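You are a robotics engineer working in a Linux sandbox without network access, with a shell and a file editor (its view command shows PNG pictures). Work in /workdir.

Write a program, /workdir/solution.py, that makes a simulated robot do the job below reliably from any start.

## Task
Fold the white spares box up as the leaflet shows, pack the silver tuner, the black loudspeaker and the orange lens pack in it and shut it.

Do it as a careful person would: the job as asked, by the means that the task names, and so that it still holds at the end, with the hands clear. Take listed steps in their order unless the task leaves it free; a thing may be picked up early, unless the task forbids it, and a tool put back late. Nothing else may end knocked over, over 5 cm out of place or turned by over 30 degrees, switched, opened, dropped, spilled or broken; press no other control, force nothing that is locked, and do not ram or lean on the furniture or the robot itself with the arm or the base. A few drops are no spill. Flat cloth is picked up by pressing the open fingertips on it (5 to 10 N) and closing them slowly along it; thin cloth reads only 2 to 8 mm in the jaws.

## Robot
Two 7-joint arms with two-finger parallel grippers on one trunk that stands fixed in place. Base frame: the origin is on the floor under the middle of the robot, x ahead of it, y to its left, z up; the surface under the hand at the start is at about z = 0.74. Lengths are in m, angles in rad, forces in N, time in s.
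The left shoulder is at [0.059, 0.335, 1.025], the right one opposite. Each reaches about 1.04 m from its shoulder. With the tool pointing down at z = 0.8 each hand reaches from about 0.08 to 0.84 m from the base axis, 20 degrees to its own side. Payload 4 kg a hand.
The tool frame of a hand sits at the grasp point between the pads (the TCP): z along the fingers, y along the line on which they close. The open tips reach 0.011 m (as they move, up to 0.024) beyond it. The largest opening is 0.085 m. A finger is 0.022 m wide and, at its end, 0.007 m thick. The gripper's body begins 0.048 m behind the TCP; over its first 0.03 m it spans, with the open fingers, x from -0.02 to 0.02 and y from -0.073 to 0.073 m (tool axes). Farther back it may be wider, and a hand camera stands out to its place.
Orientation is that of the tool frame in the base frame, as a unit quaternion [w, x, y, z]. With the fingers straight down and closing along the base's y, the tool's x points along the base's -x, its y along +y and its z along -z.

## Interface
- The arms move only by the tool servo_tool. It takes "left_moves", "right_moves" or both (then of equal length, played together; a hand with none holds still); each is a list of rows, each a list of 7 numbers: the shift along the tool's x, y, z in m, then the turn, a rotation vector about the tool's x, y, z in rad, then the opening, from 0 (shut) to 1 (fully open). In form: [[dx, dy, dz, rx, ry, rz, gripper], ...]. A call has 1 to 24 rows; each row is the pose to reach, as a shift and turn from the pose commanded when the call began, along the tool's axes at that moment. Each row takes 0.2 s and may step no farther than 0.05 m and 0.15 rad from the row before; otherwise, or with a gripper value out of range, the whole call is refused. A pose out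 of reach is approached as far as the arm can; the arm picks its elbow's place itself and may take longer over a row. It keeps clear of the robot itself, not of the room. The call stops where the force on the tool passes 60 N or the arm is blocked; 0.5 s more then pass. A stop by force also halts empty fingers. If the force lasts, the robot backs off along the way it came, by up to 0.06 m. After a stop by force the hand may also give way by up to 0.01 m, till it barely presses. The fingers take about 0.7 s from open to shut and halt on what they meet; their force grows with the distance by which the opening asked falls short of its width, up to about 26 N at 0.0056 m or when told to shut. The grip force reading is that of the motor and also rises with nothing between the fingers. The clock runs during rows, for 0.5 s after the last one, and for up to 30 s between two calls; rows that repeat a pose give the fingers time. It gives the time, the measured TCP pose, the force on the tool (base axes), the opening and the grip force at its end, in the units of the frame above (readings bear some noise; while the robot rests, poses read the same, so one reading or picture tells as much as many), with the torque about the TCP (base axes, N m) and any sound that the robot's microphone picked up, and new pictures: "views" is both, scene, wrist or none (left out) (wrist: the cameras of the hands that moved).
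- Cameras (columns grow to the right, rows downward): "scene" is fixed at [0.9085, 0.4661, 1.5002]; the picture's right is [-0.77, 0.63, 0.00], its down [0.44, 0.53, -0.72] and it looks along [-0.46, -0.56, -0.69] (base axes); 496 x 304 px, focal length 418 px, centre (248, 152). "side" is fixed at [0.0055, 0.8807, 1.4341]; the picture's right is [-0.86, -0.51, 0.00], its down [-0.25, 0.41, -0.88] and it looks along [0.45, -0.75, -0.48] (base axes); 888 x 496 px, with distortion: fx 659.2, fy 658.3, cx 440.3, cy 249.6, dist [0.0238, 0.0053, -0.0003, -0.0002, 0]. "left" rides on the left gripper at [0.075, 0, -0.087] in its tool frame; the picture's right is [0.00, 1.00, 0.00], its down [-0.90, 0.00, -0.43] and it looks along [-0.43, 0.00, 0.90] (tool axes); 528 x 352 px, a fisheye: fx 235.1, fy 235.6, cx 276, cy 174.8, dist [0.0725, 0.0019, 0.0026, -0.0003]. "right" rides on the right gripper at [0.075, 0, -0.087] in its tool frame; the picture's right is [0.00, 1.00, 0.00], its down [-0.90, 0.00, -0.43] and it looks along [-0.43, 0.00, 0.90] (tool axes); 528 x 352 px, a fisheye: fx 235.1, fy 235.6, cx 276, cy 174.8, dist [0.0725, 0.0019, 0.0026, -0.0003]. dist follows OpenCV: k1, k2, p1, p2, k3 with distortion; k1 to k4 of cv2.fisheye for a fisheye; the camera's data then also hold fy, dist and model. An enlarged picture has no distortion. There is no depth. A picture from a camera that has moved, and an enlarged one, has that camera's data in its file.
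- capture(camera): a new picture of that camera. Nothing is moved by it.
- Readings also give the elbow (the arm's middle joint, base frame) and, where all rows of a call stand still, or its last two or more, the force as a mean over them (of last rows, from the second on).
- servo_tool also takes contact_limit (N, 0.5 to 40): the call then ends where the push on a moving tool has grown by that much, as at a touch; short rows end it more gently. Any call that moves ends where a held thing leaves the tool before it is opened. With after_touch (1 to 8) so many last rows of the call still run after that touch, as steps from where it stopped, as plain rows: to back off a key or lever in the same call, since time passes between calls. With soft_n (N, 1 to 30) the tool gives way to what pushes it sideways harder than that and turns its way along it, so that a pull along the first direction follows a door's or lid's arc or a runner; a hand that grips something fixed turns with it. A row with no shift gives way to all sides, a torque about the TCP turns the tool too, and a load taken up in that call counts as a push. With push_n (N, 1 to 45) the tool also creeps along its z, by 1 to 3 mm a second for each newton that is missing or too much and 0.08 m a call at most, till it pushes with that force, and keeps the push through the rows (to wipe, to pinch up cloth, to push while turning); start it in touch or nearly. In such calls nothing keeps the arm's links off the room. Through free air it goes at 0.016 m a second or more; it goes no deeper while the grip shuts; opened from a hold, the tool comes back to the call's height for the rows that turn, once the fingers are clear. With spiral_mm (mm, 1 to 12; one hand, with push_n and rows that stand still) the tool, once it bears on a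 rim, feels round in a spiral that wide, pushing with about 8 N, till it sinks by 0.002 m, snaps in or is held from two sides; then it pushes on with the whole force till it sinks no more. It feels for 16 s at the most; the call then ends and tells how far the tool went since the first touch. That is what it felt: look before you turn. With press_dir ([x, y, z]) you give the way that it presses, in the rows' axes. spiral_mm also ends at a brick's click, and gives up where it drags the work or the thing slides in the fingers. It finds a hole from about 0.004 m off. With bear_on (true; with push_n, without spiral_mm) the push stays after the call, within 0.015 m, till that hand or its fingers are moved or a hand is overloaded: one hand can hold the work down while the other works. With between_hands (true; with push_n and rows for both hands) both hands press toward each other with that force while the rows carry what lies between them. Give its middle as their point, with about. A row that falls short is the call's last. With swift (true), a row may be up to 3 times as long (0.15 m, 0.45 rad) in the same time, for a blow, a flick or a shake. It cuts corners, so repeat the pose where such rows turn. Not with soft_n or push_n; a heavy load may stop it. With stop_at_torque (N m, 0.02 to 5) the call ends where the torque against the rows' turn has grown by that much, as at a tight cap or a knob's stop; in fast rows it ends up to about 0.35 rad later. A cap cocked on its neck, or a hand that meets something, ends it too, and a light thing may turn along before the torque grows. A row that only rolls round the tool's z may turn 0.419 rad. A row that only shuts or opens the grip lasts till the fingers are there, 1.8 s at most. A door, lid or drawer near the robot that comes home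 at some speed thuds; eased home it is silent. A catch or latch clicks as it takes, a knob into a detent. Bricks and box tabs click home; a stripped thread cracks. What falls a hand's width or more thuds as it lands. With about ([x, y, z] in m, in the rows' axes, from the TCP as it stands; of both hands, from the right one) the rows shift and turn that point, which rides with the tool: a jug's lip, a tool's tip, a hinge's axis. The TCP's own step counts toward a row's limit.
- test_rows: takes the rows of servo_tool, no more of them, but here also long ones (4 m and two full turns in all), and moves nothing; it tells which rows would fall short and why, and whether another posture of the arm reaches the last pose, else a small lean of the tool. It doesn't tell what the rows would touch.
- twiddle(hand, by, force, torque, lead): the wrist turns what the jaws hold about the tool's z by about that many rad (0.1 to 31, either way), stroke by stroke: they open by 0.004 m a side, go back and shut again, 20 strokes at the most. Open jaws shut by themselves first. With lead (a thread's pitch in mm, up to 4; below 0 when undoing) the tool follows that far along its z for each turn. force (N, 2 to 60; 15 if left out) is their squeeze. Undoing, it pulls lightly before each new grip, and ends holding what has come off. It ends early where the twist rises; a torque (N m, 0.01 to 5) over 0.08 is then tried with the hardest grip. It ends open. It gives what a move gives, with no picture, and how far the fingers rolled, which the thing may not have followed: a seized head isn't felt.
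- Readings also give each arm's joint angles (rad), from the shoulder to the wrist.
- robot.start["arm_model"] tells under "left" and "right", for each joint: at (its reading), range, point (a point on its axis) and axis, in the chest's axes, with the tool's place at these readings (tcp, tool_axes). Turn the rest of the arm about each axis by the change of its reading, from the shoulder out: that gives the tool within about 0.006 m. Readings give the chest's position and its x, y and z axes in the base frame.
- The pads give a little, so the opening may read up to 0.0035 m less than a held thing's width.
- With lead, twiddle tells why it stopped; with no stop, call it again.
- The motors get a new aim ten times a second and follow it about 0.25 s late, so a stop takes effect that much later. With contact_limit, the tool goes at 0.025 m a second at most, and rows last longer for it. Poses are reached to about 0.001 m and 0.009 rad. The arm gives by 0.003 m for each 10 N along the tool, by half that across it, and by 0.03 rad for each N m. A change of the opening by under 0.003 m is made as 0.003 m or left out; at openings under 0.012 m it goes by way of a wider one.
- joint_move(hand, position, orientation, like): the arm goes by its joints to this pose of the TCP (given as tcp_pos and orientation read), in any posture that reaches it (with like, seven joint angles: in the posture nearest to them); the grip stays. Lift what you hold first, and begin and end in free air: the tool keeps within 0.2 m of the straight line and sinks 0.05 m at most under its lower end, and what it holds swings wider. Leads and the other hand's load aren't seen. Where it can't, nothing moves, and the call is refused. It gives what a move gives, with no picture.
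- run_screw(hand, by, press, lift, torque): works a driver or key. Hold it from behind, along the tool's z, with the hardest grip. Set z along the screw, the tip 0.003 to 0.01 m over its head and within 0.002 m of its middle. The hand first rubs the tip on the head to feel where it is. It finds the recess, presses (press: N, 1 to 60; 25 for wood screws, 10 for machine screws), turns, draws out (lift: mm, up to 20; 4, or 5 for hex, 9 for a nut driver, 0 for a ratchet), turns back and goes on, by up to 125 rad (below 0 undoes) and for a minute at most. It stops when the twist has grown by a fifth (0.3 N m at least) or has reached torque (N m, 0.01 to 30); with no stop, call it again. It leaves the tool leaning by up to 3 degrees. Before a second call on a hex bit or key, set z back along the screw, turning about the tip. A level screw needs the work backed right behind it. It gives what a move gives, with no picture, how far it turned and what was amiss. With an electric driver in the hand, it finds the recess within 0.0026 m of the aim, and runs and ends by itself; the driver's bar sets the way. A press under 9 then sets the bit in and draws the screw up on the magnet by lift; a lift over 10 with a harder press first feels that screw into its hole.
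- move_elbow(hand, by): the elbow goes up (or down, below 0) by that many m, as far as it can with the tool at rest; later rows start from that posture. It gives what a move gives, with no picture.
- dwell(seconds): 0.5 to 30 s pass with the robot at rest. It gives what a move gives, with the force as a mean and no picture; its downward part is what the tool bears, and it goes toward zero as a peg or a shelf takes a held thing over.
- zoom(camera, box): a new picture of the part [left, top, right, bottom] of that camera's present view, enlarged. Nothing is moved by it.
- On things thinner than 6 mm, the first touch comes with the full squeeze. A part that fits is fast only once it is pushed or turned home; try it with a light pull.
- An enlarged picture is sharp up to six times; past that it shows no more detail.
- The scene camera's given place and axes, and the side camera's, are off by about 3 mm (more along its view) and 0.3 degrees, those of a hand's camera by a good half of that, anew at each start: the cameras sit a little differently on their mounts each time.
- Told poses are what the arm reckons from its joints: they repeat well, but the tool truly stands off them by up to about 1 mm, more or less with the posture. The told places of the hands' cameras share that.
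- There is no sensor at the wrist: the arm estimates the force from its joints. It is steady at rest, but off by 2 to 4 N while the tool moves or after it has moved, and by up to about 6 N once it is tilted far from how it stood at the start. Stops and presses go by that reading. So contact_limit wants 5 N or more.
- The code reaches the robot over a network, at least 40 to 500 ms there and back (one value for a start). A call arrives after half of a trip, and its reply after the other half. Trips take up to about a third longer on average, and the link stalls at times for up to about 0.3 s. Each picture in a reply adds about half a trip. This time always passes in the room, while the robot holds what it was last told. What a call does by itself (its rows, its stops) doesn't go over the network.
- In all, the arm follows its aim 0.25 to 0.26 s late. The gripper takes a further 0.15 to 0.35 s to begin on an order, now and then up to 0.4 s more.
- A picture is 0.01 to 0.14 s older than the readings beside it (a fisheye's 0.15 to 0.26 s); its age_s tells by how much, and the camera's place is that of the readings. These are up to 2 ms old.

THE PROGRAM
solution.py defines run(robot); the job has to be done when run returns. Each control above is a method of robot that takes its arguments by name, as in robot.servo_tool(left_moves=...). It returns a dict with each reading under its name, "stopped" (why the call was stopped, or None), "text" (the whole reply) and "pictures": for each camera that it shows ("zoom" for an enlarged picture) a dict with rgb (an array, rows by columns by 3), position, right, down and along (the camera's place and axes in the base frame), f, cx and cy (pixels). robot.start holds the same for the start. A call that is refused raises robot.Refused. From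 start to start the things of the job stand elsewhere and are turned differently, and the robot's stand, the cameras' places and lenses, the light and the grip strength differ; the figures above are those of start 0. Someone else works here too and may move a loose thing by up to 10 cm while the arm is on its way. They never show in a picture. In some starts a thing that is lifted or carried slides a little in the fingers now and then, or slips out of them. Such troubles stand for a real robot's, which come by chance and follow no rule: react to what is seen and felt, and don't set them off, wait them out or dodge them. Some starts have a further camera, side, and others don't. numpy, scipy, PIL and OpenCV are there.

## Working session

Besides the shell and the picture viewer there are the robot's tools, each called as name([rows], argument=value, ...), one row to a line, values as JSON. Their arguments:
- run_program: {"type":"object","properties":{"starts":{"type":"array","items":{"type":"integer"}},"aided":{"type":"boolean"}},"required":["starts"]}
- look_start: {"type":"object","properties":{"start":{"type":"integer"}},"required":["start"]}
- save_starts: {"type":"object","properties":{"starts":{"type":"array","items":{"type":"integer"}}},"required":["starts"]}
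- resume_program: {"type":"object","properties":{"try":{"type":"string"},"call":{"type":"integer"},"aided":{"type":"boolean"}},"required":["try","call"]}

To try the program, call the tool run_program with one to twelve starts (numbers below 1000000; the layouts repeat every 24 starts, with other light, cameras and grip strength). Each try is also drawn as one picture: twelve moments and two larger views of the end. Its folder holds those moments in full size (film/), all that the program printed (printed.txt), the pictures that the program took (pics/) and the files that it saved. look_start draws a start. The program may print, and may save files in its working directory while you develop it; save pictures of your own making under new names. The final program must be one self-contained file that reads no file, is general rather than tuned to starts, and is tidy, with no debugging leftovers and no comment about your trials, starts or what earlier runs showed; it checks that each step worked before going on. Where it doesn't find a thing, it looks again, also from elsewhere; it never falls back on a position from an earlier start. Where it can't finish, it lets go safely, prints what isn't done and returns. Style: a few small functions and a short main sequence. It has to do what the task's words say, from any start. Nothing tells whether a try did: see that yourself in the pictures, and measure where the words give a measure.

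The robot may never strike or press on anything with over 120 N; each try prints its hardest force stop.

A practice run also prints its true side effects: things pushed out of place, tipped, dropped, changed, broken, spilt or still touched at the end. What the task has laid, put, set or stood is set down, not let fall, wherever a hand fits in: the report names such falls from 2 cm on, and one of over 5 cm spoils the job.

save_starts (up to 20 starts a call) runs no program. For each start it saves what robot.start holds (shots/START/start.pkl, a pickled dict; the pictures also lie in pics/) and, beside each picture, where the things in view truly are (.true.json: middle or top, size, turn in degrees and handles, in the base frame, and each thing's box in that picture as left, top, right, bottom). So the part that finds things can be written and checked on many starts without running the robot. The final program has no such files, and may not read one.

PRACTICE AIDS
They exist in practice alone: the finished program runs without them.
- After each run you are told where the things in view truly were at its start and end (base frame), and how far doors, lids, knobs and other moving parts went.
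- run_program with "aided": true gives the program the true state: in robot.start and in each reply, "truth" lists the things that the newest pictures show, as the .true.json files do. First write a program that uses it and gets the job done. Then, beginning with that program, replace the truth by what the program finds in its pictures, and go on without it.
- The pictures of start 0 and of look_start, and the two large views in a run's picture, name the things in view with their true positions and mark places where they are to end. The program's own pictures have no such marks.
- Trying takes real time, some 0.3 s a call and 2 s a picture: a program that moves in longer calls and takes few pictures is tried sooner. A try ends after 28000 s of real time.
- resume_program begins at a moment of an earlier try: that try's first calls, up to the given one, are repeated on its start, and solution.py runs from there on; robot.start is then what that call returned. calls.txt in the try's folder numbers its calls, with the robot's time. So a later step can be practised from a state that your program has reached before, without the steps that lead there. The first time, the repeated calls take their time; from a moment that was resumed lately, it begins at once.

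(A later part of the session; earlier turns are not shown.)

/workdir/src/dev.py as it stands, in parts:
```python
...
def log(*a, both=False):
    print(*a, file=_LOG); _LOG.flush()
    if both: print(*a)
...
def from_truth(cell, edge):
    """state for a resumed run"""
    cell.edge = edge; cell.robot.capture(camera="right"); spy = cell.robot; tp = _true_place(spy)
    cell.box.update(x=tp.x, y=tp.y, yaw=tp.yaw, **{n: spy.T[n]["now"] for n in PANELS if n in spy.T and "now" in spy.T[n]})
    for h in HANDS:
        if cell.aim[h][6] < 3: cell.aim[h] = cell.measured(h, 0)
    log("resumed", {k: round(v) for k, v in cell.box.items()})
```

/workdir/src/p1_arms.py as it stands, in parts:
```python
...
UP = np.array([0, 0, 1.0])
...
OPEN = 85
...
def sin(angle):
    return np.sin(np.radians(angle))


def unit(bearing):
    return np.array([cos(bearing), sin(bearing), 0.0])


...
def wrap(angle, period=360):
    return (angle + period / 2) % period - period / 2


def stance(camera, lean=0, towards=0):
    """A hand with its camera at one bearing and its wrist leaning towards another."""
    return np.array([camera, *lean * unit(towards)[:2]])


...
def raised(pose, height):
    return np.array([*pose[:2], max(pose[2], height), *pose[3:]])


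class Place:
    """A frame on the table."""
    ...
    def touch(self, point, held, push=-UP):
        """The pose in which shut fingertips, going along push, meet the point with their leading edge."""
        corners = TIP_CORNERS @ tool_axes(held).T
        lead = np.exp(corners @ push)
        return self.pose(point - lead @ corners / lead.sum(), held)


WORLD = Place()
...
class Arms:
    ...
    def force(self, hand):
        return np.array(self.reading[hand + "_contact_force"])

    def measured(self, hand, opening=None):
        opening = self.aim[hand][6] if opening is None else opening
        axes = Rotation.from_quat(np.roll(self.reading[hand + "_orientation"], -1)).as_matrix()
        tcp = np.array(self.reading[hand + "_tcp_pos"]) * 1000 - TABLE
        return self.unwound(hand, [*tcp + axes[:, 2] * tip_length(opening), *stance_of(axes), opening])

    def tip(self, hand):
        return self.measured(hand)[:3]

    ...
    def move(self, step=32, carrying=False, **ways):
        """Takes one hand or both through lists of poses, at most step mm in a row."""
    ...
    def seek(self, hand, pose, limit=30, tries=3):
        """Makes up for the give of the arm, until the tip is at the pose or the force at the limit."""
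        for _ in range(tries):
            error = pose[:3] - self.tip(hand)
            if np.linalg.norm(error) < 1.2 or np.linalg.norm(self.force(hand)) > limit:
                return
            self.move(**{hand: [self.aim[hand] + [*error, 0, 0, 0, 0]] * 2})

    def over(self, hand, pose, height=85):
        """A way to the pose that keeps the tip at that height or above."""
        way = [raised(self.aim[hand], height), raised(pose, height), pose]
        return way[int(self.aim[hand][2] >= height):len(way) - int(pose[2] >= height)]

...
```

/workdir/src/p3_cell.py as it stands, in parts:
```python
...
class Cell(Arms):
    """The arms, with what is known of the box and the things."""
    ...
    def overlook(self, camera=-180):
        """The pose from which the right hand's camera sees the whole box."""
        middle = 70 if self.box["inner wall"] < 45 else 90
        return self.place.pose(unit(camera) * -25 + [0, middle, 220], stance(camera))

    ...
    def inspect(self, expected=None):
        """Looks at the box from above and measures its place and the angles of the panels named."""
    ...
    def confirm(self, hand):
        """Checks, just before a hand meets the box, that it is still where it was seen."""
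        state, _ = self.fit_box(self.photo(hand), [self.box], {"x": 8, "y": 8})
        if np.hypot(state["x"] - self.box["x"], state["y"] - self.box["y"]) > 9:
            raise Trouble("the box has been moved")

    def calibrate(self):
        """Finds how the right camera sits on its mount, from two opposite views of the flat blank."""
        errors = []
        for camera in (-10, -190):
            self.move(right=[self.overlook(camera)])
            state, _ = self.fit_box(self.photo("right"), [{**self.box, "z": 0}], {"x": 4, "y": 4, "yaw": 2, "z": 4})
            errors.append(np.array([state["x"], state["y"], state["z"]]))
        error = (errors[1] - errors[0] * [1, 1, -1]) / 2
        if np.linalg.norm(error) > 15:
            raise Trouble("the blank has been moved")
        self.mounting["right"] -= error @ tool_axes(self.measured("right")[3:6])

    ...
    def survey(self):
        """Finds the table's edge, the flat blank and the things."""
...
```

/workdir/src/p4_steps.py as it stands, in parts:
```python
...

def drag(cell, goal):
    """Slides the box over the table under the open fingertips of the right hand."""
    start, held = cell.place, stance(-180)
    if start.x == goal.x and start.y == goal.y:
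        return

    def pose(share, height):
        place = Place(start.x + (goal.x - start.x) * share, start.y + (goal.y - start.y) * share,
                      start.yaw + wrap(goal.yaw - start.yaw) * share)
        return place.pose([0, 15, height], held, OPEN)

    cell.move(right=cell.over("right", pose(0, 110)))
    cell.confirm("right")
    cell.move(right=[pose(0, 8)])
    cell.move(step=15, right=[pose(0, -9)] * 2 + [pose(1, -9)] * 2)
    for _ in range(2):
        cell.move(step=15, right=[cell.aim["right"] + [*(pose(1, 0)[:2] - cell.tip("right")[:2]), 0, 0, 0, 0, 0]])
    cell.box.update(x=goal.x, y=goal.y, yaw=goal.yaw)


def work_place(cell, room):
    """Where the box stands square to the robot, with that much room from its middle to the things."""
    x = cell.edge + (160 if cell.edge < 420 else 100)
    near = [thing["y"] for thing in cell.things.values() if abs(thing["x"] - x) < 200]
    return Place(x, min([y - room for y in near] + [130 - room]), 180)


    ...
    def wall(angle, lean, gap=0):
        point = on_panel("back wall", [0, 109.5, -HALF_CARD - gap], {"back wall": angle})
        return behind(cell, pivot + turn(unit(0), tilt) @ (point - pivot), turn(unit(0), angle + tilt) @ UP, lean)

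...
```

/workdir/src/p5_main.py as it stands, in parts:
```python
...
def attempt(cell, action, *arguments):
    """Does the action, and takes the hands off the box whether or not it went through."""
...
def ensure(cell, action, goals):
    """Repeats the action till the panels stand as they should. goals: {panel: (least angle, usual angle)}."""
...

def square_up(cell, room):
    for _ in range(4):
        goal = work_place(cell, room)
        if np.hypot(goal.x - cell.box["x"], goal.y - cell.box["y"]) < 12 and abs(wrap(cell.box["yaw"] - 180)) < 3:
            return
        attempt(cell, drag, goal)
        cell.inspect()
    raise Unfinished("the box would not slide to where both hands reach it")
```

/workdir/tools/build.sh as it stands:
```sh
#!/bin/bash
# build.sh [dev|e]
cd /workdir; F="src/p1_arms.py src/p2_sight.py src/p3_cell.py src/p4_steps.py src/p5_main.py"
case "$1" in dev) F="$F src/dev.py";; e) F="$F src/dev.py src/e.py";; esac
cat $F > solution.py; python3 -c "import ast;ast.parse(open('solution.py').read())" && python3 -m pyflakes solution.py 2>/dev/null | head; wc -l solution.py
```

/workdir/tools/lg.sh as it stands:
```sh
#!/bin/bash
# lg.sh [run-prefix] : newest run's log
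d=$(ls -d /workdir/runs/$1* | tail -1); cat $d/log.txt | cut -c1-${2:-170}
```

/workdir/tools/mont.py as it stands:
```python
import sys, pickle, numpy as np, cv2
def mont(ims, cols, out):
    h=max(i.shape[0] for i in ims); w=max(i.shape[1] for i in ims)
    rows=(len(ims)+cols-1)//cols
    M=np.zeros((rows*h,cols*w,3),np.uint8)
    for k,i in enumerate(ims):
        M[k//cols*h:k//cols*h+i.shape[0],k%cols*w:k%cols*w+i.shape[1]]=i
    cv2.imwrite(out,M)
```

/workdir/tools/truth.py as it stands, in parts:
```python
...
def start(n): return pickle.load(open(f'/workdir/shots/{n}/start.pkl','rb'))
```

```bash
cd /workdir
cat > src/e.py <<'E'
def run(robot):
    cell = Cell(robot); cell.edge = 400
    cell.move(left=[WORLD.pose([450, 250, 260], stance(180))], right=[WORLD.pose([560, -130, 200], stance(0))])
    from_truth(cell, 400)
    def tp():
        cell.robot.capture(camera="side"); t = cell.robot.T["box"]; return np.array([t["centre"][0] * 1000, t["centre"][1] * 1000, t["yaw"]])
    P0 = cell.place; s = 1
    for tag, held, w, depth, az in (("open along", stance(-180), 85, 9, 90), ("open perp", stance(-180), 85, 9, 0), ("open light", stance(-180), 85, 1, 90), ("shut", stance(-180), 0, 9, 90),
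                                ("shut leany", stance(-180, 25, 0), 0, 12, 90), ("shut leanx", stance(-180, 25, 90), 0, 12, 0), ("open leany", stance(-180, 25, 0), 85, 12, 90), ("half", stance(-180), 45, 9, 90)):
        a = tp(); z = 11 * sin(np.hypot(*held[1:]))
        p = lambda d, h: P0.pose(unit(az) * d + UP * (h + z), held, w)
        cell.move(right=[p(-25 * s, 30), p(-25 * s, 30), p(-25 * s, 6)])
        cell.move(step=15, right=[p(-25 * s, -depth)] * 2); t0 = cell.tip("right"); a = tp()
        cell.move(step=12, right=[p(25 * s, -depth)]); t1 = cell.tip("right"); f = cell.force("right"); b = tp()
        log(tag, "tip", np.round(t1 - t0, 1), "box", b - a, "F", f, both=True)
        cell.move(right=[raised(cell.measured("right"), 30)]); s = -s
E
sh tools/build.sh e
```

```text
931 solution.py
```

run_program(starts=[1], aided=true)

```text
start 1: the program ran to its end; ended at 75 s after 60 calls; force stops 0; side effects: none; picture: runs/068_start1/film.png
truly, at the start (base frame, m): white spares box middle [0.618, -0.093, 0.741], turned 133.0 degrees; silver tuner middle [0.617, 0.163, 0.748], turned 37.0 degrees; white spares box inside top [0.617, -0.094, 0.743], turned 133.0 degrees; black loudspeaker middle [0.713, 0.167, 0.749], turned 62.0 degrees; orange lens pack middle [0.5, 0.091, 0.75], turned -46.0 degrees; black panel frame middle [0.516, 0.415, 0.744], turned -90.0 degrees; white spares box right front ear middle [0.622, 0.062, 0.741], turned to -0.0 degrees (shut 90.0, open 0.0); white spares box right back ear middle [0.465, -0.083, 0.741], turned to 0.0 degrees (shut 90.0, open 0.0); white spares box right lid wing middle [0.395, -0.162, 0.741], turned to 0.0 degrees (shut 90.0, open 0.0); white spares box right side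 middle [0.543, -0.011, 0.741], turned to 0.0 degrees (shut 90.0, open 0.0); white spares box back wall middle [0.54, -0.165, 0.741], turned to -0.0 degrees (shut 90.0, open 0.0); white spares box lid middle [0.466, -0.234, 0.741], turned to 0.0 degrees (shut 90.0, open 0.0); small diffuser middle [0.696, 0.405, 0.761], turned -90.0 degrees; white spares box lid flap middle [0.396, -0.299, 0.741], turned to 0.0 degrees (shut 90.0, open 0.0); white spares box left lid wing middle [0.533, -0.31, 0.741], turned to 0.0 degrees (shut 90.0, open 0.0); white spares box left back ear middle [0.616, -0.246, 0.741], turned to 0.0 degrees (shut 90.0, open 0.0)
truly, at the end (base frame, m): white spares box middle [0.64, -0.183, 0.741], turned 128.0 degrees; silver tuner middle [0.617, 0.163, 0.748], turned 37.0 degrees; white spares box inside top [0.639, -0.185, 0.743], turned 128.0 degrees; black loudspeaker middle [0.713, 0.167, 0.749], turned 62.0 degrees; orange lens pack middle [0.5, 0.091, 0.75], turned -46.0 degrees; white spares box right front ear middle [0.656, -0.03, 0.742], turned to -0.0 degrees (shut 90.0, open 0.0); white spares box right side middle [0.571, -0.096, 0.742], turned to 0.0 degrees (shut 90.0, open 0.0); white spares box front wall middle [0.724, -0.117, 0.742], turned to 0.0 degrees (shut 90.0, open 0.0); white spares box wall top middle [0.746, -0.1, 0.742], turned to 0.0 degrees (shut 90.0, open 0.0); white spares box inner wall middle [0.767, -0.083, 0.742], turned to 0.0 degrees (shut 90.0, open 0.0); white spares box right back ear middle [0.489, -0.162, 0.742], turned to 0.6 degrees (shut 90.0, open 0.0); white spares box back wall middle [0.557, -0.249, 0.741], turned to -0.0 degrees (shut 90.0, open 0.0); white spares box left front ear middle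 [0.794, -0.204, 0.742], turned to 0.1 degrees (shut 90.0, open 0.0); white spares box left side middle [0.709, -0.271, 0.742], turned to 0.5 degrees (shut 90.0, open 0.0); white spares box left back ear middle [0.626, -0.336, 0.742], turned to 0.3 degrees (shut 90.0, open 0.0); white spares box right lid wing middle [0.413, -0.235, 0.742], turned to 0.2 degrees (shut 90.0, open 0.0)
truly, parts that move: white spares box right front ear turns from 90 (shut) to 0 (open) degrees: -0 at the start, -0 to -0 on the way, -0 at the end; white spares box right back ear turns from 90 (shut) to 0 (open) degrees: 0 at the start, 0 to 0.6 on the way, 0.6 at the end; white spares box right lid wing turns from 90 (shut) to 0 (open) degrees: 0 at the start, 0 to 0.2 on the way, 0.2 at the end; white spares box right side turns from 90 (shut) to 0 (open) degrees: 0 at the start, 0 to 0.4 on the way, 0 at the end; white spares box back wall turns from 90 (shut) to 0 (open) degrees: -0 at the start, -0 to 0.1 on the way, -0 at the end; white spares box lid turns from 90 (shut) to 0 (open) degrees: 0 at the start, 0 to 0 on the way, -0 at the end; white spares box lid flap turns from 90 (shut) to 0 (open) degrees: 0 at the start, 0 to 0 on the way, 0 at the end; white spares box left lid wing turns from 90 (shut) to 0 (open) degrees: 0 at the start, 0 to 0 on the way, 0 at the end
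open along tip [-32.  -29.2  -0.7] box [-16. -16.   0.] F [ 3.8  2.3 14. ]
open perp tip [ 33.1 -31.7  -2. ] box [ 32. -28.  -3.] F [-3.   2.6 14.9]
open light tip [-35.5 -32.4  -0.1] box [-18. -17.   1.] F [2.  0.7 5.7]
shut tip [37.5 31.2  0.1] box [28. 25. -1.] F [-4.9 -5.3 17.9]
shut leany tip [-30.7 -27.5   0.3] box [-22. -21.   2.] F [ 5.8  3.8 17.2]
shut leanx tip [ 33.1 -31.4   0. ] box [ 25. -23.  -3.] F [-5.   2.8 15.8]
open leany tip [-31.  -27.   -0.8] box [-22. -19.   0.] F [ 7.3  2.7 17. ]
half tip [36.3 31.  -0.3] box [20. 17. -1.] F [-5.1 -6.5 18.8]
```

```bash
cd /workdir
python3 - <<'E'
s=open('src/p4_steps.py').read()
a=s.index('def drag('); b=s.index('def work_place')
s=s[:a]+'''def between(start, goal, share):
    return Place(start.x + (goal.x - start.x) * share, start.y + (goal.y - start.y) * share,
                 start.yaw + wrap(goal.yaw - start.yaw) * share)


def slide_blank(cell, goal):
    """Slides the flat blank over the table, with a corner of each open fingertip resting in one of its slots."""
    def pose(share, height):
        return np.array([*between(cell.place, goal, share).touch([0, -76.3, height], stance(-90, 40, 90))[:6], OPEN])

    cell.move(right=cell.over("right", pose(0, 60)))
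    cell.confirm("right")
    cell.move(right=[pose(0, 6)])
    cell.seek("right", pose(0, 6))
    cell.move(step=15, right=[pose(0, -9)] * 2)
    cell.move(step=15, right=[pose(share, -9) for share in (0.25, 0.5, 0.75, 1, 1)])
    cell.move(right=[cell.aim["right"] + [*(pose(1, 0)[:2] - cell.tip("right")[:2]), 0, 0, 0, 0, 0]])
    cell.box.update(x=goal.x, y=goal.y, yaw=goal.yaw)


def slide_tray(cell, goal):
    """Slides the tray over the table by its front wall."""
    def pose(share, opening, height=25):
        return between(cell.place, goal, share).pose([0, -78.5, height], stance(0), opening)

    cell.move(left=cell.over("left", pose(0, 35, 75)))
    cell.confirm("right")
    cell.move(left=[pose(0, 35), pose(0, 0), pose(0, 0), pose(0, 0)])
    try:
        cell.move(step=20, carrying=True, left=[pose(share, 0) for share in (0.5, 1, 1)])
    finally:
        cell.move(left=[np.array([*cell.aim["left"][:6], 35])] * 3)
    cell.box.update(x=goal.x, y=goal.y, yaw=goal.yaw)


'''+s[b:]
open('src/p4_steps.py','w').write(s)
s=open('src/p5_main.py').read()
s=s.replace("def square_up(cell, room):","def square_up(cell, slide, room):").replace("attempt(cell, drag, goal)","attempt(cell, slide, goal)")
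open('src/p5_main.py','w').write(s)
s=open('src/p3_cell.py').read()
s=s.replace('''        errors = []
        for camera in (-10, -190):
            self.move(right=[self.overlook(camera)])''','''        errors = []
        for camera in (170 - self.box["yaw"], -10 - self.box["yaw"]):
            self.move(right=[self.overlook(camera)])''')
open('src/p3_cell.py','w').write(s)
E
cat > src/e.py <<'E'
def run(robot):
    cell = Cell(robot)
    cell.search = lambda names: None
    cell.survey(); cell.things = {"a": dict(x=500, y=91)}
    cell.calibrate(); log("mount", cell.mounting)
    cell.inspect()
    square_up(cell, slide_blank, 265)
    ensure(cell, raise_sides, {"near side": (80, 88), "far side": (80, 88)})
E
sh tools/build.sh e; python3 - <<'E'
import cv2,sys; sys.path.insert(0,'/workdir/tools')
from mont import mont
import glob
fs=sorted(glob.glob('/workdir/runs/067_start1/pics/*left.png')); print(fs)
mont([cv2.imread(f) for f in fs[1:4]],3,'/workdir/view/a.png')
E
```

```text
938 solution.py
['/workdir/runs/067_start1/pics/000_left.png', '/workdir/runs/067_start1/pics/006_left.png', '/workdir/runs/067_start1/pics/009_left.png', '/workdir/runs/067_start1/pics/011_left.png', '/workdir/runs/067_start1/pics/015_left.png', '/workdir/runs/067_start1/pics/018_left.png']
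```

run_program(starts=[1], aided=true)

```text
start 1: the program crashed; ended at 225 s after 121 calls; force stops 0; side effects: none; picture: runs/069_start1/film.png
truly, at the start (base frame, m): white spares box middle [0.618, -0.093, 0.741], turned 133.0 degrees; silver tuner middle [0.617, 0.163, 0.748], turned 37.0 degrees; white spares box inside top [0.617, -0.094, 0.743], turned 133.0 degrees; black loudspeaker middle [0.713, 0.167, 0.749], turned 62.0 degrees; orange lens pack middle [0.5, 0.091, 0.75], turned -46.0 degrees; black panel frame middle [0.516, 0.415, 0.744], turned -90.0 degrees; white spares box right front ear middle [0.622, 0.062, 0.741], turned to -0.0 degrees (shut 90.0, open 0.0); white spares box right back ear middle [0.465, -0.083, 0.741], turned to 0.0 degrees (shut 90.0, open 0.0); white spares box right lid wing middle [0.395, -0.162, 0.741], turned to 0.0 degrees (shut 90.0, open 0.0); white spares box right side middle [0.543, -0.011, 0.741], turned to 0.0 degrees (shut 90.0, open 0.0); white spares box back wall middle [0.54, -0.165, 0.741], turned to -0.0 degrees (shut 90.0, open 0.0); white spares box lid middle [0.466, -0.234, 0.741], turned to 0.0 degrees (shut 90.0, open 0.0); small diffuser middle [0.696, 0.405, 0.761], turned -90.0 degrees; white spares box lid flap middle [0.396, -0.299, 0.741], turned to 0.0 degrees (shut 90.0, open 0.0); white spares box left lid wing middle [0.533, -0.31, 0.741], turned to 0.0 degrees (shut 90.0, open 0.0); white spares box left back ear middle [0.616, -0.246, 0.741], turned to 0.0 degrees (shut 90.0, open 0.0)
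truly, at the end (base frame, m): white spares box middle [0.575, -0.185, 0.741], turned -178.0 degrees; silver tuner middle [0.617, 0.163, 0.748], turned 37.0 degrees; white spares box inside top [0.575, -0.187, 0.743], turned -178.0 degrees; black loudspeaker middle [0.713, 0.167, 0.749], turned 62.0 degrees; orange lens pack middle [0.5, 0.091, 0.75], turned -46.0 degrees; white spares box inner wall middle [0.571, -0.023, 0.742], turned to -0.0 degrees (shut 90.0, open 0.0); white spares box wall top middle [0.572, -0.051, 0.742], turned to -0.0 degrees (shut 90.0, open 0.0); white spares box right back ear middle [0.474, -0.287, 0.766], turned to -40.9 degrees (shut 90.0, open 0.0); white spares box right side middle [0.489, -0.187, 0.766], turned to 90.0 degrees (shut 90.0, open 0.0); white spares box front wall middle [0.573, -0.079, 0.742], turned to 0.1 degrees (shut 90.0, open 0.0); white spares box back wall middle [0.578, -0.291, 0.741], turned to 0.0 degrees (shut 90.0, open 0.0); white spares box left front ear middle [0.678, -0.082, 0.766], turned to -40.3 degrees (shut 90.0, open 0.0); white spares box left side middle [0.662, -0.183, 0.766], turned to 89.1 degrees (shut 90.0, open 0.0); white spares box right front ear middle [0.467, -0.087, 0.766], turned to -40.9 degrees (shut 90.0, open 0.0); white spares box left back ear middle [0.683, -0.281, 0.766], turned to -40.3 degrees (shut 90.0, open 0.0); white spares box lid middle [0.581, -0.392, 0.741], turned to -0.0 degrees (shut 90.0, open 0.0)
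truly, parts that move: white spares box right front ear turns from 90 (shut) to 0 (open) degrees: -0 at the start, -77.9 to 0.1 on the way, -40.9 at the end; white spares box right back ear turns from 90 (shut) to 0 (open) degrees: 0 at the start, -77.9 to 0.4 on the way, -40.9 at the end; white spares box right lid wing turns from 90 (shut) to 0 (open) degrees: 0 at the start, 0 to 0.1 on the way, 0.1 at the end; white spares box right side turns from 90 (shut) to 0 (open) degrees: 0 at the start, 0 to 160.8 on the way, 90 at the end; white spares box back wall turns from 90 (shut) to 0 (open) degrees: -0 at the start, -0 to 0.2 on the way, 0 at the end; white spares box lid turns from 90 (shut) to 0 (open) degrees: 0 at the start, -0.1 to 0 on the way, -0 at the end; white spares box lid flap turns from 90 (shut) to 0 (open) degrees: 0 at the start, 0 to 0 on the way, 0 at the end; white spares box left lid wing turns from 90 (shut) to 0 (open) degrees: 0 at the start, 0 to 0.1 on the way, 0.1 at the end
Traceback (most recent call last):
  File "solution.py", line 938, in run
    ensure(cell, raise_sides, {"near side": (80, 88), "far side": (80, 88)})
    ~~~~~~^^^^^^^^^^^^^^^^^^^^^^^^^^^^^^^^^^^^^^^^^^^^^^^^^^^^^^^^^^^^^^^^^^
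  File "solution.py", line 832, in ensure
    raise Unfinished("the box's " + " and ".join(pending) + " would not fold")
<run_path>.Unfinished: the box's near side and far side would not fold
```

View /workdir/view/a.png

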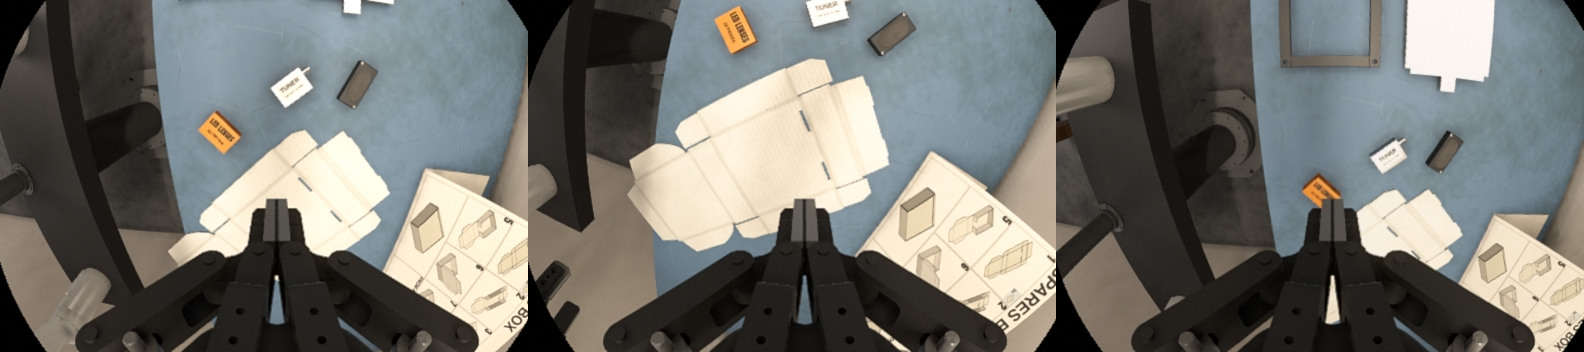

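```bash
cd /workdir && sh tools/lg.sh | awk 'NR>2' | head -58 | cut -c1-150; ls runs/069_start1/fit*
```

```text
[4] FIT calibrate:499 q0.81 at 619.2,-91.5,132.5 err 0.9,1.3,-0.2 z2.0 
[6] 13s calibrate:498: L[369,-101,260]F[0,0,-1]w0 R[20,85,220]F[-2,1,0]w0 box[2,4,1]y1t0 
[7] FIT calibrate:499 q0.83 at 618.2,-92.0,132.9 err -0.1,0.8,0.2 z1.2 
mount {'left': array([0., 0., 0.]), 'right': array([ 0.45058589, -0.32228435,  1.62672375])}
[8] 18s inspect:477: L[0,-269,150]F[1,1,-2]w0 R[25,70,220]F[-1,0,0]w0 box[2,4,1]y1t0 
[9] FIT inspect:479 q0.82 at 618.8,-92.5,132.8 err 0.4,0.3,0.1 
[10] 22s slide_blank:577: L[-5,-272,150]F[1,1,-2]w0 R[0,-85,67]F[-1,1,2]w85 box[0,1,1]y0t0 
[11] FIT confirm:490 q0.87 at 620.8,-90.5,132.8 err 2.4,2.3,0.1 
[12] 25s slide_blank:579: L[-5,-272,150]F[0,1,-2]w0 R[0,-85,12]F[0,1,1]w85 box[0,1,1]y0t0 
[13] 26s slide_blank:581: L[-5,-272,151]F[1,1,-2]w0 R[0,-87,9]F[0,4,15]w85 box[0,-1,1]y0t0 
[14] 30s slide_blank:582: L[-6,-273,151]F[1,1,-3]w0 R[41,35,8]F[-1,-5,16]w85 box[-19,86,1]y39t0 
[15] 31s slide_blank:583: L[-5,-273,151]F[1,1,-3]w0 R[42,40,8]F[-2,-3,17]w85 box[-18,91,1]y39t0 
[16] 32s let_go:562: L[-263,-263,150]F[0,0,-2]w0 R[-1,-85,90]F[0,1,0]w85 box[-2,-5,2]y-8t0 
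[17] 36s inspect:477: L[0,-270,150]F[1,-1,-2]w0 R[25,70,220]F[0,0,-1]w0 box[-2,-5,2]y-8t0 
[18] FIT inspect:479 q0.80 at 562.5,-168.5,172.5 err 0.5,0.3,0.2 
[19] 41s slide_blank:577: L[37,-262,150]F[0,0,-1]w0 R[0,-85,67]F[1,2,1]w85 box[0,1,2]y-0t0 
[20] FIT confirm:490 q0.85 at 562.5,-166.0,172.5 err 0.5,2.8,0.2 
[21] 43s slide_blank:579: L[37,-262,150]F[1,-1,-1]w0 R[0,-85,13]F[1,1,1]w85 box[0,1,2]y-0t0 
[22] 44s slide_blank:581: L[37,-262,150]F[1,-1,-1]w0 R[-1,-85,9]F[2,4,21]w85 box[0,1,2]y-0t0 
[23] 46s slide_blank:582: L[37,-262,150]F[1,-1,-1]w0 R[8,-81,8]F[-3,-2,17]w85 box[-2,3,1]y6t0 
[24] 47s slide_blank:583: L[37,-262,150]F[1,-1,-1]w0 R[12,-79,7]F[-5,0,15]w85 box[-2,3,1]y8t0 
[25] 49s let_go:562: L[0,-271,151]F[1,-1,-2]w0 R[-1,-86,90]F[0,2,1]w85 box[-2,-1,2]y0t0 
[26] 53s inspect:477: L[0,-269,150]F[1,-2,-1]w0 R[25,70,221]F[-1,1,0]w0 box[-2,-1,2]y0t0 
[27] FIT inspect:479 q0.80 at 563.0,-173.0,180.2 err 0.8,0.4,0.1 
[28] 56s hold_base:678: L[0,-14,79]F[0,0,-2]w0 R[28,70,220]F[-1,1,1]w0 box[1,0,2]y-0t0 
[29] FIT confirm:490 q0.80 at 563.0,-173.0,180.2 err 0.8,0.4,0.1 
[30] 59s press:555: L[-3,-12,4]F[8,-7,26]w0 R[29,70,221]F[-1,2,1]w0 box[-1,3,1]y-0t0 
[31] 62s fold:626: L[-3,-12,4]F[8,-6,26]w0 R[164,9,5]F[0,0,1]w0 box[-1,3,1]y-0t0 
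[32] 64s crack:645: L[-3,-12,4]F[8,-6,26]w0 R[153,10,-1]F[-1,1,1]w0 box[-1,3,1]y-0t0 
[33] 65s crack:648: L[-3,-12,4]F[4,-5,25]w0 R[144,9,0]F[8,0,3]w0 box[-2,3,1]y-0t0 
[34] 66s crack:648: L[-3,-12,4]F[-1,-2,22]w0 R[144,10,0]F[16,0,7]w0 box[-1,3,1]y1t0 
[35] 68s crack:656: L[-3,-12,4]F[-3,0,21]w0 R[119,9,32]F[-2,1,0]w0 box[-3,3,1]y1t0 NS=2 
[36] 70s crack:657: L[-3,-12,4]F[3,-4,23]w0 R[153,10,8]F[-1,0,1]w0 box[-3,3,1]y1t0 
[37] 74s fold:630: L[-3,-12,4]F[2,-3,23]w0 R[59,3,16]F[1,2,1]w0 box[-4,4,1]y1t0 NS=4 
[38] 75s seek:196: L[-3,-12,4]F[2,-3,23]w0 R[57,4,17]F[1,1,1]w0 box[-4,4,1]y1t0 
[39] 76s fold:636: L[-3,-12,4]F[2,-3,23]w0 R[106,3,72]F[1,1,0]w0 box[-4,4,1]y1t0 
[40] 80s fold:626: L[-3,-12,4]F[2,-3,23]w0 R[-162,10,5]F[0,1,0]w0 box[-4,4,1]y1t0 
[41] 81s crack:645: L[-3,-12,4]F[2,-3,23]w0 R[-152,10,-1]F[-1,1,1]w0 box[-4,4,1]y1t0 
[42] 83s crack:648: L[-3,-12,4]F[7,-4,26]w0 R[-149,11,4]F[-17,2,-1]w0 box[-3,3,1]y1t0 FS=5 
[43] 84s crack:648: L[-3,-12,4]F[5,-3,26]w0 R[-150,12,1]F[-15,2,0]w0 box[-3,3,1]y1t0 FS=1 
[44] 85s crack:648: L[-3,-12,4]F[2,-1,24]w0 R[-150,12,0]F[-14,3,1]w0 box[-3,3,1]y-0t0 
[45] 86s crack:648: L[-3,-12,4]F[3,-1,25]w0 R[-149,12,0]F[-16,4,1]w0 box[-2,3,1]y-0t0 
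[46] 88s crack:656: L[-3,-12,4]F[3,-1,25]w0 R[-131,12,39]F[-9,3,5]w0 box[-2,3,1]y-0t0 FS=53 
[47] 89s crack:657: L[-3,-12,4]F[6,-3,26]w0 R[-157,10,9]F[-1,1,1]w0 box[-2,3,1]y-0t0 FS=22 
[48] 94s fold:630: L[-3,-12,4]F[6,-2,26]w0 R[-69,4,28]F[-6,4,15]w0 box[-2,3,1]y-0t0 FBE=-11 FS=141 FFE=-11 
[49] 95s seek:196: L[-3,-12,4]F[5,-2,25]w0 R[-65,5,23]F[-4,5,24]w0 box[-2,3,1]y-0t0 FBE=-37 FS=150 FFE=-37 
[50] 96s seek:196: L[-3,-12,4]F[5,-2,25]w0 R[-62,5,16]F[-3,7,25]w0 box[-2,3,1]y-0t0 FBE=-79 FS=161 FFE=-79 
[51] 97s seek:196: L[-3,-12,4]F[5,-2,25]w0 R[-62,5,15]F[-1,7,25]w0 box[-2,3,1]y-0t0 
[52] 100s fold:636: L[-3,-12,4]F[6,-3,26]w0 R[-109,4,71]F[0,2,1]w0 box[-2,3,1]y-0t0 FBE=-41 FS=89 FFE=-40 
[53] 102s let_go:562: L[-3,-12,90]F[2,1,-3]w0 R[-110,5,90]F[0,2,1]w0 box[-2,3,1]y-0t0 
[54] 105s inspect:477: L[0,-270,150]F[1,-2,-1]w0 R[25,70,220]F[-1,1,0]w0 box[-2,3,1]y-0t0 
[55] FIT inspect:479 q0.77 at 564.8,-177.4,180.2 err 0.4,0.6,0.1 NS 2(4) FS -74(89) 
[56] 109s hold_base:678: L[0,-14,79]F[0,1,-2]w0 R[27,68,220]F[-1,1,1]w0 box[1,1,1]y-0t0 
[57] FIT confirm:490 q0.76 at 564.8,-177.4,180.2 err 0.4,0.6,0.1 
[58] 112s press:555: L[-2,-12,4]F[8,-6,28]w0 R[28,67,220]F[-1,1,1]w0 box[-1,3,1]y-0t0 
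[59] 115s fold:626: L[-2,-12,4]F[7,-6,28]w0 R[164,9,5]F[-1,2,1]w0 box[-1,2,1]y-0t0 
[60] 116s crack:645: L[-2,-12,4]F[7,-6,27]w0 R[153,10,0]F[1,1,3]w0 box[-1,2,1]y-0t0 
[61] 118s crack:648: L[-2,-12,4]F[3,-4,26]w0 R[145,10,0]F[10,1,5]w0 box[-1,2,1]y-0t0 
runs/069_start1/fit004.png
runs/069_start1/fit007.png
runs/069_start1/fit009.png
runs/069_start1/fit011.png
runs/069_start1/fit018.png
runs/069_start1/fit020.png
runs/069_start1/fit027.png
runs/069_start1/fit029.png
runs/069_start1/fit055.png
runs/069_start1/fit057.png
runs/069_start1/fit087.png
runs/069_start1/fit089.png
runs/069_start1/fit121.png
```

```bash
cd /workdir && sh tools/lg.sh | sed -n '61,140p' | grep "crack\|FIT\|seek\|636" | cut -c1-130 | head -40
```

```text
[62] 119s crack:648: L[-2,-12,4]F[-1,-1,24]w0 R[145,10,0]F[15,1,8]w0 box[-1,2,1]y-0t0 
[63] 120s crack:648: L[-2,-12,4]F[-3,0,24]w0 R[144,10,0]F[17,1,8]w0 box[-2,2,1]y-0t0 
[64] 122s crack:656: L[-2,-12,4]F[-4,-2,22]w0 R[123,10,33]F[7,1,5]w0 box[-2,2,1]y1t0 NS=57 
[65] 124s crack:657: L[-2,-12,4]F[3,-4,25]w0 R[152,10,8]F[0,2,0]w0 box[-2,3,1]y1t0 NS=25 
[67] 129s seek:196: L[-2,-12,4]F[2,-3,24]w0 R[57,3,16]F[8,3,19]w0 box[-2,3,1]y1t0 NFE=-77 NBE=-77 NS=161 
[68] 131s seek:196: L[-2,-12,4]F[2,-3,24]w0 R[57,3,16]F[6,3,16]w0 box[-1,3,1]y1t0 
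[69] 132s seek:196: L[-2,-12,4]F[2,-3,24]w0 R[57,3,16]F[4,2,14]w0 box[-1,3,1]y1t0 
[70] 134s fold:636: L[-2,-12,4]F[2,-3,24]w0 R[105,3,72]F[-1,2,1]w0 box[-1,3,1]y1t0 NFE=-41 NBE=-41 NS=90 
[72] 139s crack:645: L[-2,-12,4]F[2,-3,24]w0 R[-153,10,-1]F[0,1,3]w0 box[-1,2,1]y1t0 
[73] 141s crack:648: L[-2,-12,4]F[5,-4,25]w0 R[-139,10,-1]F[-2,1,3]w0 box[-1,2,1]y1t0 
[74] 142s crack:648: L[-2,-12,4]F[6,-5,26]w0 R[-131,10,-1]F[-2,1,4]w0 box[-1,2,1]y1t0 
[75] 143s crack:648: L[-2,-12,4]F[6,-5,26]w0 R[-123,10,-1]F[-3,2,4]w0 box[-1,2,1]y1t0 
[76] 144s crack:648: L[-2,-12,4]F[6,-5,26]w0 R[-115,10,-1]F[-2,1,4]w0 box[-2,2,1]y1t0 
[77] 146s crack:648: L[-2,-12,4]F[6,-5,26]w0 R[-107,10,-1]F[-3,1,3]w0 box[-2,2,1]y1t0 
[78] 148s crack:656: L[-2,-12,4]F[6,-5,26]w0 R[-85,10,39]F[-2,1,2]w0 box[-2,2,1]y1t0 FS=113 
[79] 150s crack:657: L[-2,-12,4]F[1,-2,24]w0 R[-114,10,9]F[-1,1,0]w0 box[-2,2,1]y1t0 FS=89 
[81] 155s seek:196: L[-2,-12,4]F[4,-4,23]w0 R[-23,5,19]F[-8,4,8]w0 box[-2,2,1]y1t0 
[82] 156s seek:196: L[-2,-12,4]F[5,-4,23]w0 R[-22,5,17]F[-10,6,9]w0 box[-2,2,1]y1t0 
[83] 158s seek:196: L[-2,-12,4]F[5,-5,23]w0 R[-22,4,17]F[-12,6,9]w0 box[-1,2,1]y1t0 
[84] 160s fold:636: L[-2,-12,4]F[2,-3,25]w0 R[-68,4,72]F[0,1,1]w0 box[-1,2,1]y1t0 
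[87] FIT inspect:479 q0.68 at 570.8,-180.0,180.8 err 1.2,0.6,-0.3 NS -43(90) FS -75(89) 
[89] FIT confirm:490 q0.68 at 571.3,-180.5,180.8 err 1.7,0.1,-0.3 
[92] 177s crack:645: L[-2,-13,4]F[7,-7,27]w0 R[153,10,-1]F[0,1,2]w0 box[-1,3,1]y0t0 
[93] 178s crack:648: L[-2,-13,4]F[3,-5,25]w0 R[138,9,-1]F[1,1,3]w0 box[-1,3,1]y0t0 
[94] 179s crack:648: L[-2,-13,4]F[-2,-4,24]w0 R[130,10,-1]F[3,2,3]w0 box[-1,3,1]y0t0 
[95] 180s crack:648: L[-2,-13,4]F[-7,-1,22]w0 R[122,9,-1]F[2,1,3]w0 box[-1,3,1]y0t0 
[96] 181s crack:648: L[-2,-13,4]F[-9,-1,21]w0 R[111,10,-1]F[1,0,3]w0 box[-1,3,1]y0t0 
[97] 182s crack:648: L[-2,-13,4]F[-9,0,20]w0 R[102,10,-1]F[1,2,5]w0 box[-1,3,1]y0t0 
[98] 184s crack:656: L[-2,-13,4]F[-9,0,21]w0 R[81,9,40]F[0,0,1]w0 box[-2,3,1]y0t0 NS=112 
[99] 186s crack:657: L[-2,-13,4]F[10,-8,27]w0 R[113,7,8]F[0,0,1]w0 box[-2,3,1]y0t0 NS=90 
[101] 191s seek:196: L[-2,-13,4]F[1,0,21]w0 R[20,1,17]F[12,0,5]w0 box[-1,3,1]y0t0 
[102] 192s seek:196: L[-2,-13,4]F[-1,2,21]w0 R[19,2,17]F[15,-2,8]w0 box[-2,3,1]y0t0 
[103] 194s seek:196: L[-2,-13,4]F[-2,2,21]w0 R[19,3,17]F[16,-3,8]w0 box[-2,3,1]y0t0 
[104] 195s fold:636: L[-2,-13,4]F[2,-1,23]w0 R[64,3,72]F[0,1,0]w0 box[-1,3,1]y1t0 
[106] 201s crack:645: L[-2,-13,4]F[2,-1,22]w0 R[-153,10,-1]F[-1,1,1]w0 box[-1,3,1]y1t0 
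[107] 202s crack:648: L[-2,-13,4]F[6,-3,24]w0 R[-138,9,-1]F[-2,0,2]w0 box[-1,3,1]y1t0 
[108] 203s crack:648: L[-2,-13,4]F[6,-3,24]w0 R[-130,10,-1]F[-3,1,3]w0 box[-1,3,1]y0t0 
[109] 204s crack:648: L[-2,-13,4]F[6,-3,23]w0 R[-122,10,-1]F[-3,1,3]w0 box[-1,3,1]y0t0 
[110] 205s crack:648: L[-2,-13,4]F[7,-4,24]w0 R[-114,9,-1]F[-3,0,3]w0 box[-1,2,1]y0t0 
[111] 206s crack:648: L[-2,-13,4]F[7,-4,25]w0 R[-106,9,-1]F[-3,1,4]w0 box[-1,2,1]y0t0 
```

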